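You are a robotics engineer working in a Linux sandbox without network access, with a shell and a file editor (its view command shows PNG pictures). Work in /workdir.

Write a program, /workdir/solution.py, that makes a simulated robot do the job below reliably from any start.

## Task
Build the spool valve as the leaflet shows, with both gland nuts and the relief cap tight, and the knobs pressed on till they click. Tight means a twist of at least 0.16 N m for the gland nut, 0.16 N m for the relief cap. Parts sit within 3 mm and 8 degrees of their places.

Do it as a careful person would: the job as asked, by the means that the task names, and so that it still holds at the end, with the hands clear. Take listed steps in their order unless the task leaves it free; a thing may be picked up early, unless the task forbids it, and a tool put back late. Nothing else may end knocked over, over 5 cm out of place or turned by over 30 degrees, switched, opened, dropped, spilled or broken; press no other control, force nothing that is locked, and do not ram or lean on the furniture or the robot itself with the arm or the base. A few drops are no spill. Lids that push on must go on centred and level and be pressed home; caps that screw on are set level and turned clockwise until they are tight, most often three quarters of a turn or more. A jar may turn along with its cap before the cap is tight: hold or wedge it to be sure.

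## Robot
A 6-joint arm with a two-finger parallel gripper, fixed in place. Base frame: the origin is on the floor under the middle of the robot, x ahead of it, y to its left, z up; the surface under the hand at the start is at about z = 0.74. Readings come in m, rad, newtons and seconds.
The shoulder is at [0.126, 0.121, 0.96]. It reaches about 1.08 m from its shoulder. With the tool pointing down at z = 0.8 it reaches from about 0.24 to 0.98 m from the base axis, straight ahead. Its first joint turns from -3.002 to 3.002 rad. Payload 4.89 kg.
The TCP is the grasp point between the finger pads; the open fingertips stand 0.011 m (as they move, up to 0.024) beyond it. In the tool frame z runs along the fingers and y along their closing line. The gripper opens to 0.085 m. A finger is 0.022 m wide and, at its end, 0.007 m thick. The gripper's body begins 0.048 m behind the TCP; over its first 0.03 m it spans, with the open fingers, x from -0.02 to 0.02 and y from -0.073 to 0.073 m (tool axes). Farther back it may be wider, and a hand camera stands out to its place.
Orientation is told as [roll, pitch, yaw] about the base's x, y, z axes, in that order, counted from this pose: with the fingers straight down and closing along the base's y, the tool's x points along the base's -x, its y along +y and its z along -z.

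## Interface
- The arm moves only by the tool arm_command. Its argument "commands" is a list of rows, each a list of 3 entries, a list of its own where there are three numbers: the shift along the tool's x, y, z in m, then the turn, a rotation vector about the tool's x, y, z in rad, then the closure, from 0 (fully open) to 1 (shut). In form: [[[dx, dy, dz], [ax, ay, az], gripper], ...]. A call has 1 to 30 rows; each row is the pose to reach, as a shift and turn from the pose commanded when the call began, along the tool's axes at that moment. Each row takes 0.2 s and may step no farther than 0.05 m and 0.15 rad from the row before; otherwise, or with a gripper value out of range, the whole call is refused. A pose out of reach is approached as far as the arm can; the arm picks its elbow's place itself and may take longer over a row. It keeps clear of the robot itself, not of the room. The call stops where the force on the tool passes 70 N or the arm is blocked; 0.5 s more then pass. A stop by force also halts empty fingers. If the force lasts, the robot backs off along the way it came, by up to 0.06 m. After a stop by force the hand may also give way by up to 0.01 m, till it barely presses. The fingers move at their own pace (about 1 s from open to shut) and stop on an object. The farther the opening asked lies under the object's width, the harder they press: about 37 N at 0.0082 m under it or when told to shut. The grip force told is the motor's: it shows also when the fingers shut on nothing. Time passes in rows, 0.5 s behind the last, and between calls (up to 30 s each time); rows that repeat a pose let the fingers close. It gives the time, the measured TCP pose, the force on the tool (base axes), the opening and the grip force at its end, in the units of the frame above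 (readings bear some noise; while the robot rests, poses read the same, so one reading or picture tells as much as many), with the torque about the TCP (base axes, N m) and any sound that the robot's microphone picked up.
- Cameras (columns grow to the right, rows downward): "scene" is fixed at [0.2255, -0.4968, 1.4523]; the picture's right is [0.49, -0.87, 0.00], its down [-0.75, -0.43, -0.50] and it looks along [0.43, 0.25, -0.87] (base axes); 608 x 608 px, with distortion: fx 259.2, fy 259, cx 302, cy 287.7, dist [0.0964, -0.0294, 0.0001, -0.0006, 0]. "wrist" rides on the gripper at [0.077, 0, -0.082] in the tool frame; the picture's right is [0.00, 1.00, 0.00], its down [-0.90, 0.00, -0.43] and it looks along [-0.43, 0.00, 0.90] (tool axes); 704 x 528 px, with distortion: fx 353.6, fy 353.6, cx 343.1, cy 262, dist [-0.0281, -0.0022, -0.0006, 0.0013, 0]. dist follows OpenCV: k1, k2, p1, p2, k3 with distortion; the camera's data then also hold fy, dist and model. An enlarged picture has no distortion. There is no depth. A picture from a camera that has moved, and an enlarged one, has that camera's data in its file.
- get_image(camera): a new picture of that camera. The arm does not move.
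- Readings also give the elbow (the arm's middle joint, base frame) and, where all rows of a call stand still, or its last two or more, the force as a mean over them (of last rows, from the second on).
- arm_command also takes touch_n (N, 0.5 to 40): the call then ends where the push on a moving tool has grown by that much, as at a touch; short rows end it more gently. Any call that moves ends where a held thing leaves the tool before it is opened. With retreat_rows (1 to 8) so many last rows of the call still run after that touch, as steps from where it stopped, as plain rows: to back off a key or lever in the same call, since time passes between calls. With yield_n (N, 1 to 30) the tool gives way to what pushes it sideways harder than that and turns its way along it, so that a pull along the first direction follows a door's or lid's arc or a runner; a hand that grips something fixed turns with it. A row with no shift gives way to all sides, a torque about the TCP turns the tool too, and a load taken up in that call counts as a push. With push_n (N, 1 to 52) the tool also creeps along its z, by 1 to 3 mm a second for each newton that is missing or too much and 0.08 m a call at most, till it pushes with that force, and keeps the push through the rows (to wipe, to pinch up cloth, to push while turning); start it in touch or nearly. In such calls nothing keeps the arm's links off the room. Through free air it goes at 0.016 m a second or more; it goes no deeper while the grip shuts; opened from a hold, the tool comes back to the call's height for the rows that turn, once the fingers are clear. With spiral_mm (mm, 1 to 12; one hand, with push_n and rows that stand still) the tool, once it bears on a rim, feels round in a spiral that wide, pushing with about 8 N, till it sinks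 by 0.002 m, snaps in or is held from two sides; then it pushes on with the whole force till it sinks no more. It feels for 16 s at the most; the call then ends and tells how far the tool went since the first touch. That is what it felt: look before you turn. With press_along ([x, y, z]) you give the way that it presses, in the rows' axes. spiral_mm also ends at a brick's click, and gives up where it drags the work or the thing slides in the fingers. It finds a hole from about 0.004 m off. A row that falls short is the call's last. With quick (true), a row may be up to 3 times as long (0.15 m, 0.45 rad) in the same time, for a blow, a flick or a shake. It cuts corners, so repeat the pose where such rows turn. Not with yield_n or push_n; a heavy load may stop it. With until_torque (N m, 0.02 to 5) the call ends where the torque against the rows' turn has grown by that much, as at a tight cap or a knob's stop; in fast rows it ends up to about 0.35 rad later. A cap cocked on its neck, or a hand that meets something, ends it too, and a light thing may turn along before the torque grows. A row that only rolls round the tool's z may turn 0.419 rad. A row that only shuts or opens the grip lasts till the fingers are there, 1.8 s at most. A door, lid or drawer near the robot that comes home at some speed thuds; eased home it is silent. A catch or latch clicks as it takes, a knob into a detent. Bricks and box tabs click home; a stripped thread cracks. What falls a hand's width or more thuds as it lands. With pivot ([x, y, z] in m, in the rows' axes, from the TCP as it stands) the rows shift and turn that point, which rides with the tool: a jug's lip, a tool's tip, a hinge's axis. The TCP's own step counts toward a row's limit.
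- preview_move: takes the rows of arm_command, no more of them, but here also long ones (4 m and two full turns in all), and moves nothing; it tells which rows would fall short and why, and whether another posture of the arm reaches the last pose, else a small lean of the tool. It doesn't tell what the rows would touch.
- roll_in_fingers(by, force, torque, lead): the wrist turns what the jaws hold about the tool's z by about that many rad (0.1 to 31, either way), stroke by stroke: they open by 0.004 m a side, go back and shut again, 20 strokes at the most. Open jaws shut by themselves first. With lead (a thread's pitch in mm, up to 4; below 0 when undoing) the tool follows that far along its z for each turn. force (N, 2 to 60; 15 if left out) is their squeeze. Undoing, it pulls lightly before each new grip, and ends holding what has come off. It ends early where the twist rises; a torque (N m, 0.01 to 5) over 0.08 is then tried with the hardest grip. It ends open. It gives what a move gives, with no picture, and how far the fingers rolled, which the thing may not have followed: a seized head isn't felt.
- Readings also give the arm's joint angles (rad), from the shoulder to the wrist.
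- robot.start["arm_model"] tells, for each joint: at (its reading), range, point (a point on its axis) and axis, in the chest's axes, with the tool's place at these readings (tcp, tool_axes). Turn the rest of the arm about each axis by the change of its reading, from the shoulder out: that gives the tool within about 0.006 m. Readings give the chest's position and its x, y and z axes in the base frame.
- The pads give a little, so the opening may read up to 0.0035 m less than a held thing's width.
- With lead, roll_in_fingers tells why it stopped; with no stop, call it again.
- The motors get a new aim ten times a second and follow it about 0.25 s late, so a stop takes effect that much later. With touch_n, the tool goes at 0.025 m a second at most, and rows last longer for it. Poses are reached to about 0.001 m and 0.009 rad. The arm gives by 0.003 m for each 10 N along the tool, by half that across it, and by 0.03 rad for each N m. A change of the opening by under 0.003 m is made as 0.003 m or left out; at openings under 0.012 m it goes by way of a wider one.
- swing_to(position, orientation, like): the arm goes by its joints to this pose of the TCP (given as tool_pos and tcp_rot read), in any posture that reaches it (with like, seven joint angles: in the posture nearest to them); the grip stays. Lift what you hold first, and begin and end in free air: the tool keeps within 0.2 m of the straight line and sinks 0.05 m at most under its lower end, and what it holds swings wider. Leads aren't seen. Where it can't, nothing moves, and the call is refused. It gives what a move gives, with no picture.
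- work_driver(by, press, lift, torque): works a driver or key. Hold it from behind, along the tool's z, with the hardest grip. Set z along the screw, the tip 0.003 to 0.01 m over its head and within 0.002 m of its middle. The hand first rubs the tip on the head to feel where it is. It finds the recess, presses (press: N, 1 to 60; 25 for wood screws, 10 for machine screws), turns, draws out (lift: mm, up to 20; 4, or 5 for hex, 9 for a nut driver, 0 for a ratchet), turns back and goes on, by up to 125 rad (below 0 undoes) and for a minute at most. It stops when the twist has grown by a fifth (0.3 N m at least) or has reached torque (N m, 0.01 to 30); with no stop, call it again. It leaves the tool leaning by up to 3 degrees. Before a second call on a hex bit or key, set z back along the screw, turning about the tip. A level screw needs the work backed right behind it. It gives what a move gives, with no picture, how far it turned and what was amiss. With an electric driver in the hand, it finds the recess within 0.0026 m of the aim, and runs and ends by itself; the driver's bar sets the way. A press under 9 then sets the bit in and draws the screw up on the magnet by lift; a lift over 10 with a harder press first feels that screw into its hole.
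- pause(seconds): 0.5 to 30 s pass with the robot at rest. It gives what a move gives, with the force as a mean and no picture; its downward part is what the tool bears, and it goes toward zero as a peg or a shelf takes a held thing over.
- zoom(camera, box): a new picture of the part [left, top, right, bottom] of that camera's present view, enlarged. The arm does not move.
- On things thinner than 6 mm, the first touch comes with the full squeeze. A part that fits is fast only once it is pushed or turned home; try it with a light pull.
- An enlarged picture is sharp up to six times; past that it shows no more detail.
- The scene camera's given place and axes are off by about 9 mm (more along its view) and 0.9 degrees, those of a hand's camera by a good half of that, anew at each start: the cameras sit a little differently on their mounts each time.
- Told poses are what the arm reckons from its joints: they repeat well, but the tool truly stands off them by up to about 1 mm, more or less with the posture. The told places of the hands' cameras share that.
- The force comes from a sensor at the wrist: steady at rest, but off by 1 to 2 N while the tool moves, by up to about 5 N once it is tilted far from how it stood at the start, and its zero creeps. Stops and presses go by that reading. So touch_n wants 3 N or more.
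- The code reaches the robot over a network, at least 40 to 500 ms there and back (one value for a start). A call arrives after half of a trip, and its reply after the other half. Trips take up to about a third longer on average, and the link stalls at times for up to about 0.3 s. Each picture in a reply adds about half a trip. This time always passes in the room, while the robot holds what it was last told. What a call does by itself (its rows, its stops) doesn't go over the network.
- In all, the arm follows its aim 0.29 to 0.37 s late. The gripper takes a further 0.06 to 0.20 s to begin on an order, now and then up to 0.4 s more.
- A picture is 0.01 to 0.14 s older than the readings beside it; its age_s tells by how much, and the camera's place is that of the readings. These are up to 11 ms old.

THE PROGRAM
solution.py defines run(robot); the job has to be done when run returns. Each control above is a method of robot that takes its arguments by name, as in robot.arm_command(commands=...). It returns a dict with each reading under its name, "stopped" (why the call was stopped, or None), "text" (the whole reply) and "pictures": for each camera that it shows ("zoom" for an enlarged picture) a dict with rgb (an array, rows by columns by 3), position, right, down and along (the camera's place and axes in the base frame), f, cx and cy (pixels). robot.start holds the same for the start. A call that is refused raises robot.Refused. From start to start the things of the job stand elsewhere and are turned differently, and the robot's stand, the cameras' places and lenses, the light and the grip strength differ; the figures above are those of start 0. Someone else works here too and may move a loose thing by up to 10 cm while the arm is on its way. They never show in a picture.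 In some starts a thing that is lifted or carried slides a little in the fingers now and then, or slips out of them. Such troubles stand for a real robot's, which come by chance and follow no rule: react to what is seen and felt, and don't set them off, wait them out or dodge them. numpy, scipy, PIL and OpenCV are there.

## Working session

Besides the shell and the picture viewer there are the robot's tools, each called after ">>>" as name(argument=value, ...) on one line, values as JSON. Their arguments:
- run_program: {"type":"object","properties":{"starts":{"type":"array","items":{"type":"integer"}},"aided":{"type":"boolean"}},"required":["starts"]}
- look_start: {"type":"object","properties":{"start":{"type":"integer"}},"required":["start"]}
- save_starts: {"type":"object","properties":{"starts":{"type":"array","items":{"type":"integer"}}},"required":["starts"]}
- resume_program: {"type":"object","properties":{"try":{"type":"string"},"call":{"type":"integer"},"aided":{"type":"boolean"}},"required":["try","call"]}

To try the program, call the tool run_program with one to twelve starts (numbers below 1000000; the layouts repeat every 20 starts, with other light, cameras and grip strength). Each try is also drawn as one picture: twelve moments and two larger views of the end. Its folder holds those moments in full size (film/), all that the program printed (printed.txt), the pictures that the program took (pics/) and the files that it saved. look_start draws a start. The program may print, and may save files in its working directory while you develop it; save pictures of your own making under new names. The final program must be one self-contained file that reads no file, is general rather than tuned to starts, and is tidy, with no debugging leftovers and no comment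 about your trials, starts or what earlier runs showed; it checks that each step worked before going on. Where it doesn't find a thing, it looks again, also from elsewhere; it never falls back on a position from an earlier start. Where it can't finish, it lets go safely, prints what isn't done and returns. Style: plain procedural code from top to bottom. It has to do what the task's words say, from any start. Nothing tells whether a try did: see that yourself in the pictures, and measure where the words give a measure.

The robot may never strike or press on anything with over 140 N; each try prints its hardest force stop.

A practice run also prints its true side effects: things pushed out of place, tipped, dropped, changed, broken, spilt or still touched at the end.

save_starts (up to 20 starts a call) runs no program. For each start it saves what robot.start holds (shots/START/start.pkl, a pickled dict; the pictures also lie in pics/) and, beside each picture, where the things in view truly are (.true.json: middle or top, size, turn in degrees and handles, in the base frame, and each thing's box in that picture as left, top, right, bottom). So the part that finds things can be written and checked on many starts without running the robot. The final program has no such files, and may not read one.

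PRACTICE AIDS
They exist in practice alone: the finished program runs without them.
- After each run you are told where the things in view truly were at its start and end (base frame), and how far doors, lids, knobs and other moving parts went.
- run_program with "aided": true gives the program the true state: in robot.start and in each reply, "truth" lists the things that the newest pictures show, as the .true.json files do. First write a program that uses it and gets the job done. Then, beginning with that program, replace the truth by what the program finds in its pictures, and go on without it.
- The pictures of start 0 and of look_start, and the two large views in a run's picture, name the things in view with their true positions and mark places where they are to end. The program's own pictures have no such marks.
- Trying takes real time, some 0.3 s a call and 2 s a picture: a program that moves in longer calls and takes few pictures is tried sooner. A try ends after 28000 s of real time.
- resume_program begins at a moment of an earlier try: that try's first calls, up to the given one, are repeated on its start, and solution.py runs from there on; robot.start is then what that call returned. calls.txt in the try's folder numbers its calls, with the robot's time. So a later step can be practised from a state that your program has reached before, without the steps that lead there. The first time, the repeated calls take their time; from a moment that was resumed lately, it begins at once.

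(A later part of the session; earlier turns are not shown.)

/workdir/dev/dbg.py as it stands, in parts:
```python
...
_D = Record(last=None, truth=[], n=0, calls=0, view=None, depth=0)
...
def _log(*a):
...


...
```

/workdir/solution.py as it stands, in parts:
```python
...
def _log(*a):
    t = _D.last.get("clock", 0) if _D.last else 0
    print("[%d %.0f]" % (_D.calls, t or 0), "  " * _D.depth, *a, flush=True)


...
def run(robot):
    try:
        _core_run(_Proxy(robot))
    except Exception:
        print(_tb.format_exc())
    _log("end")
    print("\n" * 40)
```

>>> run_program(starts=[1,2,3,4,5,7], aided=true)

```text
start 1: the program ran to its end; ended at 1303 s after 641 calls; force stops 0; side effects: none; picture: runs/019_start1/film.png
truly, at the start (base frame, m): valve sleeve middle [0.753, -0.472, 0.768], turned -104.0 degrees; spool spring middle [0.75, -0.362, 0.749], turned -135.0 degrees; stemmed spool middle [0.702, -0.228, 0.75], turned 131.0 degrees; valve sleeve middle [0.565, -0.324, 0.754], turned 45.0 degrees; spool spring middle [0.708, -0.401, 0.749], turned 43.0 degrees; stemmed spool middle [0.849, -0.398, 0.779], turned 106.0 degrees; steel ball middle [0.172, -0.607, 0.748], turned -97.0 degrees; bronze plunger middle [0.453, -0.34, 0.748], turned -68.0 degrees; gland nut middle [0.683, -0.519, 0.747], turned 13.0 degrees; spool knob middle [0.539, -0.57, 0.753], turned 120.0 degrees; gland nut middle [0.415, -0.432, 0.747], turned 34.0 degrees; spool knob middle [0.437, -0.672, 0.753], turned 16.0 degrees; relief cap middle [0.506, -0.83, 0.752], turned 2.0 degrees
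truly, at the end (base frame, m): stemmed spool middle [0.66, -0.351, 0.823], turned 131.0 degrees; stemmed spool middle [0.612, -0.399, 0.823], turned 2.0 degrees; gland nut middle [0.66, -0.351, 0.818], turned 111.0 degrees; spool knob middle [0.66, -0.351, 0.864], turned -146.0 degrees; gland nut middle [0.612, -0.4, 0.818], turned -34.0 degrees; spool knob middle [0.612, -0.399, 0.864], turned -57.0 degrees; relief cap middle [0.564, -0.448, 0.822], turned -41.0 degrees; relief board middle [0.441, -0.556, 0.746], turned -135.0 degrees; leaflet middle [0.848, -0.588, 0.873], turned -136.0 degrees; spool board middle [0.817, -0.244, 0.746], turned -135.0 degrees
ap 15.6 z 102.0 stopped in row 3: it sank and bears again, or is held from two sides; the commanded pose is now the measured one
[551 1132]    enter -> True F [-1.2 -0.1  0.6] T [-0.07 -0.11  0.01] gap 15.6 foot 67.6
[555 0]    seen_height plunger 2 66.5 (want 68.0) s=0.73
[555 0]  MOUNT cap 2
[555 0]    pick cap (506.0 -830.3 752.7) ax [0. 0. 1.] s=0.74
[555 0]      grasp {'yaw': 11.262, 'lean': 0.18, 'offset': 0.0, 'station': 0.0, 'cost': 1.68, 'opening': 0.046} cpu 0.1
[558 0]      close fit cap (505.9 -829.9 752.7) ax [0. 0. 1.] s=0.69 moved (-0.1 0.4 0.0) true[relief cap err (-0.1 0.1 0.7) tilt 0 yaw 2.0]
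[560 1147]      lower (22.2) True F [-1.  0.  1.] T [ 0.03 -0.15  0.06] gap 46.4 z 31.6
[562 0]      see_hold cap (3.0 -0.0 20.1) ax [-0.18  0.   -0.98] s=0.53 lean 0.180 was (2.9 0.0 19.6) 0.180 gap 31.9 true[relief cap err (-0.2 0.2 0.4) tilt 0 yaw 3.0]
[563 1151]    picked F [-0.4  0.5 -0.5] T [-0.08 -0.06  0.02] gap 31.9
[563 1151]    put_down
[565 0]      see_hold cap (2.9 -0.0 20.1) ax [-0.18  0.   -0.98] s=0.58 lean 0.179 was (2.9 0.0 19.6) 0.180 gap 31.9 true[relief cap err (0.0 -0.4 -0.2) tilt 0 yaw 26.0]
[567 1158]      lower (16.0) False F [-0.8 -0.1  0.9] T [ 0.02 -0.13  0.06] gap 31.9 z 32.1
[570 1162]    put cap (555.0 -625.6 752.7) ax [0. 0. 1.] s=0.70
[570 1162]    pick cap (555.0 -625.6 752.7) ax [0. 0. 1.] s=0.70
[570 1162]      grasp {'yaw': 11.524, 'lean': 0.0, 'offset': 0.0, 'station': 0.0, 'cost': 0.0, 'opening': 0.046} cpu 0.4
[573 0]      close fit cap (554.4 -626.4 752.7) ax [0. 0. 1.] s=0.63 moved (-0.6 -0.8 0.0) true[relief cap err (-0.6 -0.4 0.7) tilt 0 yaw 26.0]
[575 1170]      lower (22.5) True F [-0.1  0.2  0.4] T [-0.02 -0.03  0.03] gap 47.5 z 31.3
[577 0]      see_hold cap (-0.6 -0.1 19.9) ax [-0.  0. -1.] s=0.56 lean 0.001 was (0.0 0.0 19.5) -0.000 gap 31.9 true[relief cap err (-0.6 0.2 0.4) tilt 0 yaw 26.0]
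[578 1174]    picked F [-0.4  0.5 -0.5] T [-0.06 -0.06  0.01] gap 31.9
[580 0]    see_hold cap (-0.6 -0.1 19.9) ax [ 0.  0. -1.] s=0.56 lean -0.001 was (0.0 0.0 19.5) -0.000 gap 31.9 true[relief cap err (-0.5 0.4 0.3) tilt 1 yaw -49.0]
[582 1182]    lower (16.6) False F [-0.4  0.1  1.2] T [ 0.   -0.1   0.03] gap 31.9 z 106.3
[582 1182]    enter -> True F [-0.4  0.1  1.2] T [ 0.   -0.1   0.03] gap 31.9 foot 74.8
[637 1297]    screw -> True F [-0.9  0.1 -0.6] T [-0.01 -0.11  0.28] gap 31.9
[641 0]    seen_height cap 2 70.4 (want 70.5) s=0.63
The valve is built.
[641 0]  end

start 2: the program ran to its end; ended at 2457 s after 1308 calls; force stops 0; side effects: none; picture: runs/019_start2/film.png
truly, at the start (base frame, m): valve sleeve middle [0.584, 0.076, 0.754], turned -90.0 degrees; spool spring middle [0.806, 0.185, 0.751], turned 105.0 degrees; stemmed spool middle [0.805, 0.142, 0.779], turned -148.0 degrees; valve sleeve middle [0.475, 0.217, 0.768], turned 143.0 degrees; spool spring middle [0.674, 0.171, 0.759], turned -159.0 degrees; stemmed spool middle [0.571, 0.111, 0.75], turned -90.0 degrees; steel ball middle [0.567, -0.013, 0.748], turned 115.0 degrees; relief spring middle [0.602, -0.257, 0.75], turned 78.0 degrees; bronze plunger middle [0.765, 0.071, 0.748], turned -25.0 degrees; gland nut middle [0.574, -0.329, 0.747], turned -43.0 degrees; spool knob middle [0.583, -0.153, 0.753], turned 119.0 degrees; gland nut middle [0.839, 0.004, 0.747], turned -72.0 degrees; spool knob middle [0.848, -0.267, 0.753], turned -1.0 degrees; relief cap middle [0.736, -0.142, 0.752], turned 12.0 degrees; relief board middle [0.655, -0.182, 0.746], turned -90.0 degrees
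truly, at the end (base frame, m): stemmed spool middle [0.665, 0.05, 0.823], turned 122.0 degrees; bronze plunger middle [0.765, 0.071, 0.748], turned -25.0 degrees; gland nut middle [0.665, 0.05, 0.818], turned -78.0 degrees; spool knob middle [0.553, -0.11, 0.753], turned -41.0 degrees; gland nut middle [0.665, 0.118, 0.818], turned -139.0 degrees; spool knob middle [0.665, 0.118, 0.864], turned -55.0 degrees; relief cap middle [0.736, -0.142, 0.752], turned 12.0 degrees; spool board middle [0.7, 0.305, 0.746], turned -90.0 degrees
 cap (734.2 -141.1 753.4) 0.72; knob (552.2 -108.7 754.4)INV 0.60; ball (566.3 -11.9 749.4) 0.55; knob (933.3 707.3 754.4) 0.37?; knob (1054.5 711.6 754.4)L 0.35?; knob (376.9 706.8 754.4)L 0.35?
[1184 0]    pick knob (552.2 -108.7 754.4) ax [ 0.  0. -1.] s=0.60
[1184 0]      grasp None cpu 0.5
[1184 0]    !! NOT PICKED F [ 1.7 -1.6  0.9] T [0.26 0.22 0.06] gap 84.7
[1184 0]    SURVEY 0
[1215 0]      parts (cpu 12): relief spring (600.9 -255.1 751.4) 0.78; plunger (764.6 71.9 749.4) 0.76; cap (734.5 -141.0 753.4) 0.72; knob (552.4 -108.6 754.4)INV 0.60; ball (566.5 -11.8 749.4) 0.55; knob (932.3 706.1 754.4)INV 0.35?; knob (1059.2 713.5 754.4)L 0.35?; knob (1076.9 721.6 754.4)L 0.34?; knob (376.4 706.8 754.4)L 0.31?
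[1215 0]    pick knob (552.4 -108.6 754.4) ax [ 0.  0. -1.] s=0.60
[1215 0]      grasp None cpu 0.5
[1215 0]    !! NOT PICKED F [ 1.7 -1.   1.2] T [0.15 0.26 0.04] gap 84.7
[1215 0]    SURVEY 0
[1246 0]      parts (cpu 12): relief spring (600.7 -255.2 751.4) 0.79; plunger (764.6 71.9 749.4) 0.76; cap (734.4 -141.0 753.4) 0.72; knob (552.3 -108.7 754.4)INV 0.60; ball (566.4 -11.9 749.4) 0.55; knob (1079.1 722.6 754.4)L 0.36?; knob (1055.9 712.0 754.4)L 0.36?; knob (932.7 706.4 754.4) 0.34?
[1246 0]    pick knob (552.3 -108.7 754.4) ax [ 0.  0. -1.] s=0.60
[1246 0]      grasp None cpu 0.5
[1246 0]    !! NOT PICKED F [ 1.7 -0.9  1.5] T [0.17 0.26 0.03] gap 84.7
[1246 0]    SURVEY 0
[1277 0]      parts (cpu 11): relief spring (600.7 -255.1 751.4) 0.78; plunger (764.5 71.8 749.4) 0.76; cap (734.3 -141.0 753.4) 0.72; knob (552.3 -108.7 754.4)INV 0.61; ball (566.3 -11.8 749.4) 0.56; knob (1055.6 712.1 754.4)L 0.35?; knob (932.7 706.7 754.4)INV 0.35?; knob (377.1 706.9 754.4)L 0.32?
[1277 0]    pick knob (552.3 -108.7 754.4) ax [ 0.  0. -1.] s=0.61
[1277 0]      grasp None cpu 0.5
[1277 0]    !! NOT PICKED F [ 1.7 -1.2  1. ] T [0.19 0.24 0.06] gap 84.7
[1277 0]    SURVEY 0
[1308 0]      parts (cpu 12): relief spring (600.7 -255.1 751.4) 0.78; plunger (764.6 71.8 749.4) 0.75; cap (734.4 -141.0 753.4) 0.71; knob (552.4 -108.7 754.4)INV 0.60; ball (566.5 -11.9 749.4) 0.55; knob (1080.3 723.1 754.4)L 0.37?; knob (1057.2 712.7 754.4)L 0.35?; knob (931.0 705.8 754.4) 0.34?
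[1308 0]    pick knob (552.4 -108.7 754.4) ax [ 0.  0. -1.] s=0.60
[1308 0]      grasp None cpu 0.5
[1308 0]    !! NOT PICKED F [ 1.5 -0.5  1.6] T [0.09 0.21 0.03] gap 84.7
Not done: the spool knob could not be brought into its place.
[1308 0]  end

start 3: the program ran to its end; ended at 1551 s after 942 calls; force stops 0; side effects: none; picture: runs/019_start3/film.png
truly, at the start (base frame, m): valve sleeve middle [0.709, -0.246, 0.768], turned -104.0 degrees; spool spring middle [0.684, -0.19, 0.751], turned 171.0 degrees; stemmed spool middle [0.849, -0.095, 0.779], turned 124.0 degrees; valve sleeve middle [0.813, -0.432, 0.754], turned 64.0 degrees; spool spring middle [0.882, -0.45, 0.751], turned -61.0 degrees; stemmed spool middle [0.765, -0.461, 0.779], turned -165.0 degrees; steel ball middle [0.841, -0.515, 0.748], turned 92.0 degrees; bronze plunger middle [0.691, -0.538, 0.748], turned -48.0 degrees; gland nut middle [0.45, -0.298, 0.747], turned -169.0 degrees; spool knob middle [0.49, -0.395, 0.753], turned -135.0 degrees; gland nut middle [0.553, -0.646, 0.747], turned 107.0 degrees; spool knob middle [0.397, -0.712, 0.753], turned -91.0 degrees; relief cap middle [0.547, -0.34, 0.752], turned -116.0 degrees
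truly, at the end (base frame, m): bronze plunger middle [0.691, -0.538, 0.748], turned -48.0 degrees; gland nut middle [0.73, -0.351, 0.818], turned -103.0 degrees; spool knob middle [0.73, -0.352, 0.864], turned -32.0 degrees; gland nut middle [0.682, -0.4, 0.818], turned -139.0 degrees; spool knob middle [0.682, -0.4, 0.864], turned 30.0 degrees; relief cap middle [0.547, -0.34, 0.752], turned -116.0 degrees
(635.8 107.0 748.8) ax [-0.7   0.71  0.  ] s=0.02 moved (-0.7 0.9 0.0) 
[626 0]      SEARCH near (636.5 106.1 748.8)
[632 0]        parts (cpu 1): plunger (692.1 -538.9 748.8) 0.66; cap (548.4 -340.8 752.8) 0.64; spool (1467.5 -263.7 780.3) 0.44?; spool (1472.0 -247.3 750.8)L 0.41?; spool (474.8 -1212.4 750.8)L 0.38?
[632 0]    !! NOT PICKED F [ 0.4 -0.1 -0.7] T [0.02 0.08 0.  ] gap 84.8
[632 0]    SURVEY 0
[663 0]      parts (cpu 3): plunger (691.9 -539.3 748.8) 0.66; cap (548.7 -340.5 752.8) 0.63; spool (1467.5 -263.7 780.3) 0.44?; spool (1472.0 -247.3 750.8)L 0.41?; spool (474.8 -1212.4 750.8)L 0.38?
[663 0]    SURVEY 1
[712 0]      parts (cpu 3): cap (547.1 -339.7 752.8) 0.67; plunger (691.1 -538.5 748.8) 0.57; spool (1467.5 -263.7 780.3) 0.44?; spool (1472.0 -247.3 750.8)L 0.41?; spool (474.8 -1212.4 750.8)L 0.38?
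[712 0]    SURVEY 2
[782 0]      parts (cpu 5): plunger (692.1 -538.9 748.8) 0.66; cap (548.2 -340.7 752.8) 0.63; spool (1467.5 -263.7 780.3) 0.44?; spool (1472.0 -247.3 750.8)L 0.41?; spool (474.8 -1212.4 750.8)L 0.38?; relief spring (734.0 203.5 748.8)L 0.31
[782 0]    pick relief spring (734.0 203.5 748.8) ax [-0.71  0.71  0.  ] s=0.31
[782 0]      grasp {'yaw': 3.142, 'lean': -0.95, 'offset': 0.0, 'station': -0.004, 'cost': 0.2, 'opening': 0.03} cpu 0.1
[786 0]      close fit relief spring (731.3 202.4 748.8) ax [-0.7   0.71  0.  ] s=0.02 moved (-2.8 -1.1 0.0) 
[786 0]      SEARCH near (734.0 203.5 748.8)
[792 0]        parts (cpu 1): plunger (692.1 -538.9 748.8) 0.66; cap (548.2 -340.7 752.8) 0.63; spool (1467.5 -263.7 780.3) 0.44?; spool (1472.0 -247.3 750.8)L 0.41?; spool (474.8 -1212.4 750.8)L 0.38?
[792 0]    !! NOT PICKED F [ 0.8  0.1 -0.7] T [ 0.01  0.12 -0.01] gap 85.3
[792 0]    SURVEY 0
[823 0]      parts (cpu 2): plunger (691.9 -538.8 748.8) 0.65; cap (548.8 -340.5 752.8) 0.63; spool (1467.5 -263.7 780.3) 0.44?; spool (1472.0 -247.3 750.8)L 0.41?; spool (474.8 -1212.4 750.8)L 0.38?
[823 0]    SURVEY 1
[872 0]      parts (cpu 4): cap (547.1 -339.4 752.8) 0.66; plunger (691.1 -538.1 748.8) 0.55; spool (1467.5 -263.7 780.3) 0.44?; spool (1472.0 -247.3 750.8)L 0.41?; spool (474.8 -1212.4 750.8)L 0.38?
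[872 0]    SURVEY 2
[942 0]      parts (cpu 5): plunger (692.1 -539.0 748.8) 0.65; cap (548.3 -340.6 752.8) 0.64; spool (1467.5 -263.7 780.3) 0.44?; spool (1472.0 -247.3 750.8)L 0.41?; spool (474.8 -1212.4 750.8)L 0.38?
Not done: no relief spring was found that the hand can take.
[942 0]  end

start 4: the program ran to its end; ended at 2400 s after 1274 calls; force stops 0; side effects: none; picture: runs/019_start4/film.png
truly, at the start (base frame, m): valve sleeve middle [0.959, -0.092, 0.768], turned 19.0 degrees; spool spring middle [0.88, -0.034, 0.751], turned 109.0 degrees; stemmed spool middle [0.71, -0.032, 0.779], turned 151.0 degrees; valve sleeve middle [0.786, -0.403, 0.768], turned 39.0 degrees; spool spring middle [0.666, -0.49, 0.751], turned -163.0 degrees; stemmed spool middle [0.914, -0.338, 0.779], turned 173.0 degrees; steel ball middle [0.605, -0.63, 0.748], turned 115.0 degrees; relief spring middle [0.31, -0.522, 0.75], turned 115.0 degrees; bronze plunger middle [0.61, -0.453, 0.756], turned 152.0 degrees; gland nut middle [0.534, -0.301, 0.747], turned 106.0 degrees; spool knob middle [0.403, -0.334, 0.753], turned 34.0 degrees; gland nut middle [0.402, -0.67, 0.747], turned 99.0 degrees; spool knob middle [0.479, -0.378, 0.753], turned -179.0 degrees; relief cap middle [0.541, -0.608, 0.752], turned -28.0 degrees; relief board middle [0.476, -0.521, 0.746], turned -135.0 degrees
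truly, at the end (base frame, m): bronze plunger middle [0.61, -0.453, 0.756], turned 152.0 degrees; gland nut middle [0.695, -0.316, 0.818], turned -156.0 degrees; spool knob middle [0.647, -0.364, 0.864], turned 141.0 degrees; gland nut middle [0.647, -0.364, 0.818], turned -135.0 degrees; spool knob middle [0.695, -0.316, 0.864], turned -73.0 degrees; relief cap middle [0.541, -0.608, 0.752], turned -28.0 degrees; spool board middle [0.852, -0.208, 0.746], turned -135.0 degrees
 grasp None cpu 0.2
[1057 0]    !! NOT PICKED F [1.1 0.2 0.1] T [-0.03  0.13 -0.03] gap 85.0
[1057 0]    SURVEY 0
[1088 0]      parts (cpu 2): cap (543.0 -606.5 752.7) 0.71; plunger (612.1 -452.0 756.7) 0.61; sleeve (849.2 -779.8 754.7)L 0.36?
[1088 0]    pick plunger (612.1 -452.0 756.7) ax [0. 0. 1.] s=0.61
[1088 0]      grasp None cpu 0.2
[1088 0]    !! NOT PICKED F [ 1.3  0.  -0.5] T [-0.02  0.12 -0.02] gap 85.0
[1088 0]    SURVEY 0
[1119 0]      parts (cpu 2): cap (543.0 -606.4 752.7) 0.70; plunger (611.8 -451.9 756.7) 0.62; sleeve (849.2 -779.8 754.7)L 0.36?
[1119 0]    pick plunger (611.8 -451.9 756.7) ax [0. 0. 1.] s=0.62
[1119 0]      grasp None cpu 0.2
[1119 0]    !! NOT PICKED F [ 1.4  0.3 -0.5] T [-0.06  0.15 -0.05] gap 85.0
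[1119 0]    SURVEY 0
[1150 0]      parts (cpu 2): cap (543.2 -606.4 752.7) 0.70; plunger (612.0 -451.9 756.7) 0.61; sleeve (849.2 -779.8 754.7)L 0.36?
[1150 0]    pick plunger (612.0 -451.9 756.7) ax [0. 0. 1.] s=0.61
[1150 0]      grasp None cpu 0.3
[1150 0]    !! NOT PICKED F [ 1.2  0.2 -0.4] T [-0.05  0.12 -0.02] gap 85.0
[1150 0]    SURVEY 0
[1181 0]      parts (cpu 2): cap (543.3 -606.4 752.7) 0.71; plunger (612.0 -451.9 756.7) 0.62; sleeve (849.2 -779.8 754.7)L 0.36?
[1181 0]    pick plunger (612.0 -451.9 756.7) ax [0. 0. 1.] s=0.62
[1181 0]      grasp None cpu 0.3
[1181 0]    !! NOT PICKED F [ 1.1  0.4 -0.1] T [-0.04  0.13 -0.02] gap 85.0
[1181 0]    SURVEY 0
[1212 0]      parts (cpu 2): cap (543.0 -607.0 752.7) 0.71; plunger (612.0 -452.1 756.7) 0.61; sleeve (849.2 -779.8 754.7)L 0.36?
[1212 0]    pick plunger (612.0 -452.1 756.7) ax [0. 0. 1.] s=0.61
[1212 0]      grasp None cpu 0.2
[1212 0]    !! NOT PICKED F [ 1.4  0.3 -0.4] T [-0.05  0.15 -0.04] gap 85.0
[1212 0]    SURVEY 0
[1243 0]      parts (cpu 2): cap (543.2 -606.5 752.7) 0.71; plunger (612.2 -451.8 756.7) 0.60; sleeve (849.2 -779.8 754.7)L 0.36?
[1243 0]    pick plunger (612.2 -451.8 756.7) ax [0. 0. 1.] s=0.60
[1243 0]      grasp None cpu 0.3
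[1243 0]    !! NOT PICKED F [1.2 0.1 0.1] T [ 0.01  0.15 -0.02] gap 85.0
[1243 0]    SURVEY 0
[1274 0]      parts (cpu 2): cap (543.2 -606.6 752.7) 0.71; plunger (612.2 -452.0 756.7) 0.62; sleeve (849.2 -779.8 754.7)L 0.36?
[1274 0]    pick plunger (612.2 -452.0 756.7) ax [0. 0. 1.] s=0.62
[1274 0]      grasp None cpu 0.3
[1274 0]    !! NOT PICKED F [ 0.8  0.  -0.3] T [-0.02  0.07  0.  ] gap 85.0
Not done: the bronze plunger could not be brought into its place.
[1274 0]  end

start 5: the program ran to its end; ended at 1213 s after 475 calls; force stops 0; side effects: none; picture: runs/019_start5/film.png
truly, at the start (base frame, m): valve sleeve middle [0.68, -0.521, 0.768], turned -161.0 degrees; spool spring middle [0.588, -0.407, 0.749], turned -136.0 degrees; stemmed spool middle [0.555, -0.387, 0.779], turned -59.0 degrees; valve sleeve middle [0.653, -0.193, 0.768], turned 29.0 degrees; spool spring middle [0.564, -0.324, 0.751], turned 170.0 degrees; stemmed spool middle [0.702, -0.441, 0.787], turned 19.0 degrees; steel ball middle [0.37, -0.601, 0.748], turned -128.0 degrees; relief spring middle [0.42, -0.435, 0.75], turned 84.0 degrees; bronze plunger middle [0.395, -0.739, 0.748], turned -115.0 degrees; gland nut middle [0.345, -0.705, 0.747], turned -106.0 degrees; spool knob middle [0.618, -0.766, 0.753], turned -12.0 degrees; gland nut middle [0.506, -0.83, 0.747], turned -41.0 degrees; spool knob middle [0.405, -0.858, 0.753], turned -31.0 degrees; relief cap middle [0.559, -0.691, 0.752], turned 83.0 degrees
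truly, at the end (base frame, m): valve sleeve middle [0.66, -0.422, 0.79], turned 128.0 degrees; stemmed spool middle [0.66, -0.422, 0.823], turned -149.0 degrees; valve sleeve middle [0.612, -0.47, 0.79], turned -75.0 degrees; stemmed spool middle [0.775, -0.534, 0.75], turned -140.0 degrees; steel ball middle [0.37, -0.601, 0.748], turned -128.0 degrees; relief spring middle [0.42, -0.435, 0.75], turned 84.0 degrees; bronze plunger middle [0.395, -0.739, 0.748], turned -115.0 degrees; gland nut middle [0.345, -0.705, 0.747], turned -106.0 degrees; spool knob middle [0.618, -0.766, 0.753], turned -12.0 degrees; gland nut middle [0.506, -0.83, 0.747], turned -41.0 degrees; spool knob middle [0.405, -0.858, 0.753], turned -31.0 degrees; relief cap middle [0.559, -0.691, 0.752], turned 83.0 degrees; leaflet middle [0.861, -0.642, 0.873], turned -140.0 degrees; spool board middle [0.817, -0.314, 0.746], turned -135.0 degrees
.37?; knob (703.4 -399.5 761.3)L 0.37?; sleeve (872.4 196.2 768.0) 0.36?; spool (215.4 -1141.6 750.3)L 0.35?; spool (1312.8 -234.9 750.3)L 0.35?
[457 0]    !! NOT PICKED F [ 1.2  0.6 -1.8] T [-0.15  0.11 -0.06] gap 85.2
[457 0]    pick spool (778.9 -537.8 750.3) ax [ 0.65 -0.76  0.  ] s=0.48
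[457 0]      grasp {'yaw': 0.0, 'lean': 0.0, 'offset': 0.0, 'station': 0.013, 'cost': 3.0, 'opening': 0.026} cpu 0.0
[460 0]      close fit spool (778.9 -537.1 750.3) ax [ 0.64 -0.77  0.  ] s=0.30 moved (0.0 0.7 0.0) true[stemmed spool err (3.9 -3.1 0.3) tilt 90 yaw -140.0]
[460 0]      SEARCH near (778.9 -537.8 750.3)
[466 0]        parts (cpu 12): relief spring (420.8 -434.7 750.3) 0.80; nut (506.2 -829.6 747.8) 0.77; nut (345.8 -704.1 747.8) 0.74; cap (559.8 -690.9 752.3) 0.72; plunger (395.6 -738.6 748.3) 0.70; knob (406.3 -857.6 753.3) 0.66; knob (619.0 -765.8 753.3) 0.63; ball (371.7 -600.5 748.3) 0.53; spool (779.1 -537.4 750.3)L 0.48; spool (1376.9 -279.4 750.3)L 0.41?; sleeve (1257.8 -183.2 754.3)L 0.37?; sleeve (872.4 196.2 768.0) 0.36?; spool (215.4 -1141.6 750.3)L 0.35?; spool (1312.8 -234.9 750.3)L 0.35?; knob (683.8 -378.0 761.3)L 0.35?; knob (703.1 -399.4 761.3)L 0.34?; spool (553.5 -562.0 758.3)L 0.31?
[466 0]    !! NOT PICKED F [ 0.9  0.7 -1.6] T [-0.14  0.07 -0.05] gap 85.2
[466 0]    pick spool (779.1 -537.4 750.3) ax [ 0.64 -0.77  0.  ] s=0.48
[466 0]      grasp {'yaw': 0.0, 'lean': 0.5, 'offset': 0.0, 'station': 0.013, 'cost': 4.0, 'opening': 0.026} cpu 0.0
[469 0]      close fit spool (778.9 -536.8 750.3) ax [ 0.64 -0.77  0.  ] s=0.28 moved (-0.2 0.7 0.0) true[stemmed spool err (3.9 -2.8 0.3) tilt 90 yaw -140.0]
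[469 0]      SEARCH near (779.1 -537.4 750.3)
[475 0]        parts (cpu 13): relief spring (420.8 -434.7 750.3) 0.80; nut (506.2 -829.6 747.8) 0.77; nut (345.8 -704.1 747.8) 0.74; cap (559.8 -690.9 752.3) 0.72; plunger (395.6 -738.6 748.3) 0.70; knob (406.3 -857.6 753.3) 0.66; knob (619.0 -765.8 753.3) 0.63; ball (371.7 -600.5 748.3) 0.53; spool (779.0 -537.6 750.3)L 0.48; spool (1376.9 -279.4 750.3)L 0.41?; knob (682.1 -379.3 761.3)L 0.38?; sleeve (1257.8 -183.2 754.3)L 0.37?; sleeve (872.4 196.2 768.0) 0.36?; knob (702.8 -399.6 761.3)L 0.36?; spool (215.4 -1141.6 750.3)L 0.35?; spool (1312.8 -234.9 750.3)L 0.35?; spool (552.9 -562.0 758.3)L 0.31?
[475 0]    !! NOT PICKED F [ 0.7  0.8 -1.5] T [-0.16  0.06 -0.04] gap 85.2
Not done: the stemmed spool could not be brought into its place.
[475 0]  end

start 7: the program ran to its end; ended at 1006 s after 492 calls; force stops 0; side effects: none; picture: runs/019_start7/film.png
truly, at the start (base frame, m): valve sleeve middle [0.573, -0.23, 0.768], turned -98.0 degrees; spool spring middle [0.605, -0.541, 0.751], turned -58.0 degrees; stemmed spool middle [0.607, -0.309, 0.779], turned -18.0 degrees; valve sleeve middle [0.866, -0.276, 0.768], turned 162.0 degrees; spool spring middle [0.663, -0.561, 0.751], turned 37.0 degrees; stemmed spool middle [0.598, -0.468, 0.787], turned 84.0 degrees; steel ball middle [0.523, -0.666, 0.748], turned -148.0 degrees; relief spring middle [0.194, -0.565, 0.75], turned -180.0 degrees; bronze plunger middle [0.471, -0.38, 0.748], turned 61.0 degrees; gland nut middle [0.221, -0.756, 0.747], turned 115.0 degrees; spool knob middle [0.274, -0.539, 0.753], turned -28.0 degrees; gland nut middle [0.392, -0.748, 0.747], turned 55.0 degrees; spool knob middle [0.473, -0.724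, 0.753], turned -53.0 degrees; relief cap middle [0.501, -0.872, 0.752], turned 130.0 degrees; relief board middle [0.335, -0.662, 0.746], turned -135.0 degrees; spool board middle [0.711, -0.35, 0.746], turned -135.0 degrees
truly, at the end (base frame, m): stemmed spool middle [0.506, -0.505, 0.823], turned -98.0 degrees; stemmed spool middle [0.554, -0.457, 0.823], turned 159.0 degrees; gland nut middle [0.506, -0.505, 0.818], turned 77.0 degrees; spool knob middle [0.506, -0.505, 0.864], turned -96.0 degrees; gland nut middle [0.554, -0.457, 0.818], turned 2.0 degrees; spool knob middle [0.554, -0.457, 0.864], turned -117.0 degrees; relief cap middle [0.458, -0.553, 0.822], turned 61.0 degrees; relief board middle [0.335, -0.662, 0.746], turned -135.0 degrees; leaflet middle [0.734, -0.712, 0.873], turned -136.0 degrees; spool board middle [0.711, -0.35, 0.746], turned -135.0 degrees
.   0.04 0.  ] gap 15.5 z 102.4 stopped in row 3: it sank and bears again, or is held from two sides; the commanded pose is now the measured one
[400 843]    enter -> True F [ 0.5 -0.3  0.9] T [0.   0.04 0.  ] gap 15.5 foot 67.9
[404 0]    seen_height plunger 2 67.4 (want 68.0) s=0.74
[404 0]  MOUNT cap 2
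[404 0]    pick cap (499.7 -872.2 751.8) ax [0. 0. 1.] s=0.74
[404 0]      grasp {'yaw': 5.505, 'lean': 0.35, 'offset': 0.0, 'station': 0.0, 'cost': 1.85, 'opening': 0.046} cpu 0.1
[407 0]      close fit cap (499.6 -872.0 751.8) ax [0. 0. 1.] s=0.70 moved (-0.1 0.2 0.0) true[relief cap err (-1.4 -0.0 -0.2) tilt 0 yaw 130.0]
[409 858]      lower (21.5) True F [ 0.9 -0.1  1.4] T [ 0.04  0.17 -0.01] gap 46.5 z 32.2
[411 0]      see_hold cap (5.3 0.1 20.7) ax [-0.34  0.   -0.94] s=0.53 lean 0.349 was (5.6 0.0 19.8) 0.350 gap 31.5 true[relief cap err (-0.6 -0.6 -1.2) tilt 0 yaw 130.0]
[412 862]    picked F [ 1.  -1.1 -0.1] T [0.13 0.16 0.  ] gap 31.5
[412 862]    put_down
[414 0]      see_hold cap (5.2 0.1 20.7) ax [-0.34  0.   -0.94] s=0.58 lean 0.348 was (5.6 0.0 19.8) 0.350 gap 31.5 true[relief cap err (-1.0 -0.9 -0.8) tilt 0 yaw 115.0]
[416 868]      lower (16.0) False F [ 0.8 -0.5  1.4] T [0.04 0.13 0.02] gap 31.5 z 32.5
[419 872]    put cap (449.2 -675.7 751.8) ax [0. 0. 1.] s=0.70
[419 872]    pick cap (449.2 -675.7 751.8) ax [0. 0. 1.] s=0.70
[419 872]      grasp {'yaw': 11.265, 'lean': 0.0, 'offset': 0.0, 'station': 0.0, 'cost': 0.0, 'opening': 0.046} cpu 0.4
[422 0]      close fit cap (450.1 -676.2 751.8) ax [0. 0. 1.] s=0.68 moved (0.9 -0.5 0.0) true[relief cap err (-0.9 -0.2 -0.2) tilt 0 yaw 114.0]
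[424 880]      lower (22.5) True F [-0.1 -0.4  0.5] T [ 0.02 -0.01  0.02] gap 44.7 z 31.3
[426 0]      see_hold cap (-0.2 0.1 19.8) ax [ 0.  0. -1.] s=0.57 lean -0.003 was (0.0 0.0 19.5) -0.000 gap 31.5 true[relief cap err (-0.7 -0.4 -0.7) tilt 0 yaw 114.0]
[427 884]    picked F [ 0.2 -1.1 -0.4] T [ 0.12  0.03 -0.02] gap 31.5
[429 0]    see_hold cap (-0.3 0.1 19.7) ax [ 0.  0. -1.] s=0.56 lean -0.005 was (0.0 0.0 19.5) -0.000 gap 31.5 true[relief cap err (-0.4 -0.2 -0.4) tilt 0 yaw 54.0]
[431 890]    lower (17.1) False F [ 0.8 -0.4  0.9] T [0.   0.05 0.01] gap 31.5 z 106.3
[431 890]    enter -> True F [ 0.8 -0.4  0.9] T [0.   0.05 0.01] gap 31.5 foot 74.7
[488 1000]    screw -> True F [ 0.8 -0.2 -0.2] T [0.02 0.13 0.29] gap 32.0
[492 0]    seen_height cap 2 69.7 (want 70.5) s=0.61
The valve is built.
[492 0]  end
```

```bash
cd /workdir; python3 - <<'EOF'
p='dev/dbg.py'; s=open(p).read()
s=s.replace('''    t = _D.last.get("clock", 0) if _D.last else 0
    print("[%d %.0f]" % (_D.calls, t or 0), "  " * _D.depth, *a, flush=True)''','''    _D.clock = (_D.last.get("clock") if _D.last else 0) or getattr(_D, "clock", 0)
    with open("log.txt", "a") as f:
        print("[%d %.0f]" % (_D.calls, _D.clock), " " * _D.depth, *a, file=f)''')
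s=s.replace('''    print("\\n" * 40)\n''','')
open(p,'w').write(s)
EOF
for s in 1 2 3 4 5 7; do echo == $s; grep -n '!!' runs/019_start$s/printed.txt | grep -v 'snap' | cut -c1-150 | head -8; done
```

```text
== 1
21:[80 192]    !! STOP stopped in row 8: the held thing left the tool; the commanded pose is now the measured one [0.6139, -0.294, 0.9002] [-0.2, 0.3,
22:[80 192]    !! HEARD thud
24:[80 192]    !! LOST F [-0.2  0.3  0.6] T [-0.05 -0.05  0.01] gap 19.2
53:[128 0]    !! NOT PICKED F [-0.5  0.7  1. ] T [-0.07 -0.04  0.02] gap 85.2
== 2
97:[190 357]    !! STOP stopped in row 4: the held thing left the tool; the commanded pose is now the measured one [0.8365, 0.0031, 0.9237] [0.3, -0.2
99:[190 357]    !! LOST F [ 0.3 -0.2  1. ] T [0.05 0.03 0.02] gap 33.3
132:[349 666]    !! STOP stopped in row 5: the held thing left the tool; the commanded pose is now the measured one [0.6018, -0.1155, 0.9168] [0.4, 0.
133:[349 666]    !! HEARD thud
135:[349 666]    !! LOST F [0.4 0.1 0.9] T [0.   0.06 0.01] gap 17.3
140:[356 0]    !! NOT PICKED F [0.3 0.1 0.5] T [-0.01  0.04  0.01] gap 85.1
162:[409 0]    !! NOT PICKED F [ 1.4 -0.3  1.5] T [0.05 0.21 0.  ] gap 84.7
167:[440 0]    !! NOT PICKED F [ 1.5 -0.2  1.5] T [0.04 0.25 0.01] gap 84.7
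== 3
171:[473 0]    !! NOT PICKED F [-0.7  0.3  1. ] T [ 0.01 -0.08  0.05] gap 85.3
183:[632 0]    !! NOT PICKED F [ 0.4 -0.1 -0.7] T [0.02 0.08 0.  ] gap 84.8
195:[792 0]    !! NOT PICKED F [ 0.8  0.1 -0.7] T [ 0.01  0.12 -0.01] gap 85.3
== 4
154:[375 778]    !! NOT PICKED F [ 0.3  0.3 -0.2] T [-0.03  0.05 -0.03] gap 26.5
159:[406 0]    !! NOT PICKED F [ 1.2  0.4 -0.1] T [-0.05  0.13 -0.05] gap 85.0
164:[437 0]    !! NOT PICKED F [ 0.6  0.6 -0.2] T [-0.09  0.06 -0.04] gap 85.0
169:[468 0]    !! NOT PICKED F [1.2 0.5 0. ] T [-0.07  0.15 -0.06] gap 85.0
174:[499 0]    !! NOT PICKED F [ 0.9  0.2 -0.4] T [-0.04  0.1  -0.04] gap 85.0
179:[530 0]    !! NOT PICKED F [ 1.   0.5 -0.5] T [-0.08  0.09 -0.05] gap 85.0
184:[561 0]    !! NOT PICKED F [1.1 0.4 0.3] T [-0.02  0.14 -0.06] gap 85.0
189:[592 0]    !! NOT PICKED F [1.2 0.4 0. ] T [-0.05  0.13 -0.06] gap 85.0
== 5
10:[60 0]    !! NOT PICKED F [ 1.3  0.9 -1.6] T [-0.17  0.12 -0.05] gap 85.2
58:[133 0]    !! NOT PICKED F [ 0.5  0.1 -0.2] T [-0.04  0.08 -0.01] gap 85.2
84:[170 0]    !! NOT PICKED F [ 0.9  0.  -1.1] T [-0.03  0.12 -0.02] gap 85.2
91:[180 386]    !! STOP stopped in row 4: the held thing left the tool; the commanded pose is now the measured one [0.7006, -0.4403, 0.9156] [0.3, 0.0
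93:[180 386]    !! LOST F [ 0.3  0.  -0.6] T [0.   0.04 0.  ] gap 2.8
113:[214 0]    !! NOT PICKED F [ 0.6  0.4 -0.4] T [-0.07  0.08  0.  ] gap 85.2
119:[223 0]    !! NOT PICKED F [ 1.4  0.7 -1.6] T [-0.14  0.14 -0.06] gap 85.2
125:[232 0]    !! NOT PICKED F [ 1.3  0.7 -1.8] T [-0.17  0.13 -0.06] gap 85.2
== 7
54:[124 0]    !! NOT PICKED F [ 0.3 -0.1  0.2] T [-0.02  0.05  0.02] gap 85.3
```

```bash
cd /workdir; f=runs/019_start2/printed.txt; n=$(grep -n 'MOUNT knob 1' $f | cut -d: -f1); sed -n "$n,+26p" $f | cut -c1-220
```

```text
[379 0]  MOUNT knob 1
[379 0]    SURVEY 0
[409 0]      parts (cpu 11): relief spring (600.8 -255.2 751.4) 0.79; plunger (764.6 71.9 749.4) 0.76; cap (734.5 -141.0 753.4) 0.72; knob (552.5 -108.8 754.4)INV 0.60; ball (566.5 -11.9 749.4) 0.53; knob (1057.5 713.0 7
[409 0]    pick knob (552.5 -108.8 754.4) ax [ 0.  0. -1.] s=0.60
[409 0]      grasp None cpu 0.5
[409 0]    !! NOT PICKED F [ 1.4 -0.3  1.5] T [0.05 0.21 0.  ] gap 84.7
[409 0]    SURVEY 0
[440 0]      parts (cpu 12): relief spring (600.8 -255.1 751.4) 0.78; plunger (764.5 71.8 749.4) 0.75; cap (734.4 -140.9 753.4) 0.72; knob (552.4 -108.6 754.4)INV 0.60; ball (566.4 -11.8 749.4) 0.54; knob (1057.2 699.5 7
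[440 0]    pick knob (552.4 -108.6 754.4) ax [ 0.  0. -1.] s=0.60
[440 0]      grasp None cpu 0.5
[440 0]    !! NOT PICKED F [ 1.5 -0.2  1.5] T [0.04 0.25 0.01] gap 84.7
[440 0]    SURVEY 0
[471 0]      parts (cpu 12): relief spring (600.7 -255.2 751.4) 0.78; plunger (764.5 71.8 749.4) 0.76; cap (734.4 -140.9 753.4) 0.72; knob (552.4 -108.8 754.4)INV 0.60; ball (566.5 -12.1 749.4) 0.53; knob (932.8 706.6 75
[471 0]    pick knob (552.4 -108.8 754.4) ax [ 0.  0. -1.] s=0.60
[471 0]      grasp None cpu 0.5
[471 0]    !! NOT PICKED F [ 1.2 -0.2  1.3] T [0.05 0.2  0.03] gap 84.7
[471 0]    SURVEY 0
[502 0]      parts (cpu 13): relief spring (600.9 -255.2 751.4) 0.79; plunger (764.6 71.9 749.4) 0.76; cap (734.3 -141.0 753.4) 0.72; knob (552.3 -108.7 754.4)INV 0.60; ball (566.5 -11.9 749.4) 0.55; knob (650.1 169.2 76
[502 0]    pick knob (552.3 -108.7 754.4) ax [ 0.  0. -1.] s=0.60
[502 0]      grasp None cpu 0.5
[502 0]    !! NOT PICKED F [ 1.4 -0.8  1. ] T [0.13 0.2  0.02] gap 84.7
[502 0]    SURVEY 0
[533 0]      parts (cpu 12): relief spring (600.8 -255.3 751.4) 0.78; plunger (764.7 71.9 749.4) 0.75; cap (734.3 -141.0 753.4) 0.72; knob (552.4 -108.7 754.4)INV 0.60; ball (566.5 -12.0 749.4) 0.54; knob (1076.9 721.8 7
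[533 0]    pick knob (552.4 -108.7 754.4) ax [ 0.  0. -1.] s=0.60
[533 0]      grasp None cpu 0.5
[533 0]    !! NOT PICKED F [ 1.8 -0.5  1.8] T [0.08 0.3  0.02] gap 84.7
[533 0]    SURVEY 0
```

```bash
cd /workdir; f=runs/019_start5/printed.txt; n=$(grep -n 'MOUNT spool 0' $f | cut -d: -f1); sed -n "$n,+50p" $f | cut -c1-220
```

```text
[161 341]  MOUNT spool 0
[161 341]    pick spool (701.8 -440.7 787.8) ax [0. 0. 1.] s=0.66
[161 341]      grasp {'yaw': 5.499, 'lean': 0.0, 'offset': 0.0, 'station': 0.0, 'cost': 0.0, 'opening': 0.026} cpu 0.3
[164 0]      close fit spool (701.8 -440.7 787.8) ax [0. 0. 1.] s=0.00 moved (0.0 0.0 0.0) true[stemmed spool err (-0.2 0.3 0.8) tilt 0 yaw 19.0]
[164 0]      SEARCH near (701.8 -440.7 787.8)
[170 0]        parts (cpu 13): relief spring (420.8 -434.8 750.3) 0.77; nut (506.2 -829.6 747.8) 0.77; nut (345.8 -704.1 747.8) 0.74; cap (559.7 -690.8 752.3) 0.70; plunger (395.6 -738.6 748.3) 0.70; spool (702.2 -440.5 
[170 0]    !! NOT PICKED F [ 0.9  0.  -1.1] T [-0.03  0.12 -0.02] gap 85.2
[170 0]    pick spool (702.2 -440.5 787.8) ax [0. 0. 1.] s=0.69
[170 0]      grasp {'yaw': 8.902, 'lean': 0.0, 'offset': -0.005, 'station': 0.0, 'cost': 1.0, 'opening': 0.026} cpu 0.3
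[174 0]      close fit spool (702.7 -440.4 787.8) ax [0. 0. 1.] s=0.68 moved (0.6 0.1 0.0) true[stemmed spool err (0.7 0.6 0.8) tilt 0 yaw 19.0]
[176 381]      lower (30.5) True F [ 0.5  0.  -0.4] T [-0.02  0.05  0.02] gap 26.4 z 86.0
[178 0]      see_hold spool (-9.4 -0.1 45.1) ax [-0.04  0.   -1.  ] s=0.58 lean 0.041 was (-5.0 0.0 39.0) -0.000 gap 12.0 true[stemmed spool err (-2.5 2.4 -6.6) tilt 0 yaw 19.0]
[179 385]    picked F [ 0.5 -0.2 -1.7] T [ 0.    0.05 -0.01] gap 12.0
[180 386]    !! STOP stopped in row 4: the held thing left the tool; the commanded pose is now the measured one [0.7006, -0.4403, 0.9156] [0.3, 0.0, -0.6]
[180 386]    enter -> False F [ 0.3  0.  -0.6] T [0.   0.04 0.  ] gap 2.8 foot 96.7
[180 386]    !! LOST F [ 0.3  0.  -0.6] T [0.   0.04 0.  ] gap 2.8
[181 389]      SEARCH near (701.1 -439.8 915.4)
[188 0]        parts (cpu 14): relief spring (420.8 -434.8 750.3) 0.77; nut (506.2 -829.6 747.8) 0.77; nut (345.8 -704.1 747.8) 0.74; cap (559.7 -690.8 752.3) 0.70; plunger (395.6 -738.6 748.3) 0.70; knob (406.3 -857.6 7
[188 0]    pick spool (555.6 -386.3 779.8) ax [0. 0. 1.] s=0.53
[188 0]      grasp {'yaw': 5.499, 'lean': 0.0, 'offset': 0.0, 'station': 0.0, 'cost': 0.0, 'opening': 0.026} cpu 0.4
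[191 0]      close fit spool (555.7 -386.0 779.8) ax [0. 0. 1.] s=0.57 moved (0.1 0.3 0.0) true[stemmed spool err (0.7 1.0 0.8) tilt 0 yaw -59.0]
[193 424]      lower (30.5) True F [ 0.4 -0.4 -0.1] T [0.05 0.05 0.01] gap 26.8 z 78.8
[195 0]      see_hold spool (-2.2 -0.0 43.6) ax [-0.03  0.   -1.  ] s=0.63 lean 0.026 was (0.0 0.0 39.0) -0.000 gap 12.0 true[stemmed spool err (1.9 -0.1 -4.9) tilt 0 yaw -59.0]
[196 428]    picked F [ 0.2 -0.1 -1.5] T [ 0.01  0.04 -0.02] gap 12.0
[198 0]    see_hold spool (-4.5 -0.1 45.0) ax [-0.  0. -1.] s=0.58 lean 0.004 was (0.0 0.0 39.0) -0.000 gap 12.0 true[stemmed spool err (-1.6 -2.0 -5.7) tilt 0 yaw -149.0]
[200 435]    lower (41.1) False F [ 0.3 -0.5  0.3] T [0.05 0.04 0.01] gap 12.0 z 156.0
[201 443]    push (6,) {'spiral_mm': 3} F [0.4 0.1 0. ] T [0.01 0.05 0.02] gap 12.0 z 122.6 stopped in row 3: it sank and bears again, or is held from two sides; the commanded pose is now the measured one
[201 443]    enter -> True F [0.4 0.1 0. ] T [0.01 0.05 0.02] gap 12.0 foot 42.7
[205 0]    seen_height spool 0 42.5 (want 44.0) s=0.59
[205 0]  MOUNT spool 1
[205 0]    pick spool (546.6 -485.3 787.8) ax [0. 0. 1.] s=0.41
[205 0]      grasp {'yaw': 5.499, 'lean': -0.35, 'offset': 0.0, 'station': 0.0, 'cost': 1.85, 'opening': 0.026} cpu 0.2
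[208 0]      close fit spool (546.0 -483.3 787.8) ax [0. 0. 1.] s=0.06 moved (-0.6 1.9 0.0) true[stemmed spool err (-114.0 -61.3 -35.2) tilt 0 yaw -149.0]
[208 0]      SEARCH near (546.6 -485.3 787.8)
[214 0]        parts (cpu 13): relief spring (420.8 -434.7 750.3) 0.80; nut (506.2 -829.6 747.8) 0.77; nut (345.8 -704.1 747.8) 0.74; cap (559.8 -690.9 752.3) 0.72; plunger (395.6 -738.6 748.3) 0.70; knob (406.3 -857.6 7
[214 0]    !! NOT PICKED F [ 0.6  0.4 -0.4] T [-0.07  0.08  0.  ] gap 85.2
[214 0]    pick spool (770.1 -527.7 750.3) ax [ 0.66 -0.75  0.  ] s=0.43
[214 0]      grasp {'yaw': 0.0, 'lean': 0.0, 'offset': 0.0, 'station': 0.013, 'cost': 3.0, 'opening': 0.026} cpu 0.0
[217 0]      close fit spool (770.5 -527.4 750.3) ax [ 0.64 -0.77  0.  ] s=0.29 moved (0.4 0.3 0.0) true[stemmed spool err (-4.5 6.6 0.3) tilt 90 yaw -140.0]
[217 0]      SEARCH near (770.1 -527.7 750.3)
[223 0]        parts (cpu 14): relief spring (420.8 -434.7 750.3) 0.80; nut (506.2 -829.6 747.8) 0.77; nut (345.8 -704.1 747.8) 0.74; cap (559.8 -690.9 752.3) 0.72; plunger (395.6 -738.6 748.3) 0.70; knob (406.3 -857.6 7
[223 0]    !! NOT PICKED F [ 1.4  0.7 -1.6] T [-0.14  0.14 -0.06] gap 85.2
[223 0]    pick spool (775.1 -533.0 750.3) ax [ 0.64 -0.77  0.  ] s=0.53
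[223 0]      grasp {'yaw': 0.0, 'lean': 0.5, 'offset': 0.0, 'station': 0.022, 'cost': 4.2, 'opening': 0.026} cpu 0.0
[226 0]      close fit spool (774.8 -532.1 750.3) ax [ 0.64 -0.77  0.  ] s=0.33 moved (-0.4 0.8 0.0) true[stemmed spool err (-0.2 1.9 0.3) tilt 90 yaw -140.0]
[226 0]      SEARCH near (775.1 -533.0 750.3)
[232 0]        parts (cpu 13): relief spring (420.8 -434.7 750.3) 0.80; nut (506.2 -829.6 747.8) 0.77; nut (345.8 -704.1 747.8) 0.74; cap (559.8 -690.9 752.3) 0.72; plunger (395.6 -738.6 748.3) 0.70; knob (406.3 -857.6 7
[232 0]    !! NOT PICKED F [ 1.3  0.7 -1.8] T [-0.17  0.13 -0.06] gap 85.2
[232 0]    pick spool (778.8 -537.6 750.3) ax [ 0.65 -0.76  0.  ] s=0.48
[232 0]      grasp {'yaw': 0.0, 'lean': 0.0, 'offset': 0.0, 'station': 0.013, 'cost': 3.0, 'opening': 0.026} cpu 0.0
[235 0]      close fit spool (779.0 -537.1 750.3) ax [ 0.64 -0.77  0.  ] s=0.31 moved (0.2 0.5 0.0) true[stemmed spool err (4.0 -3.1 0.3) tilt 90 yaw -140.0]
```

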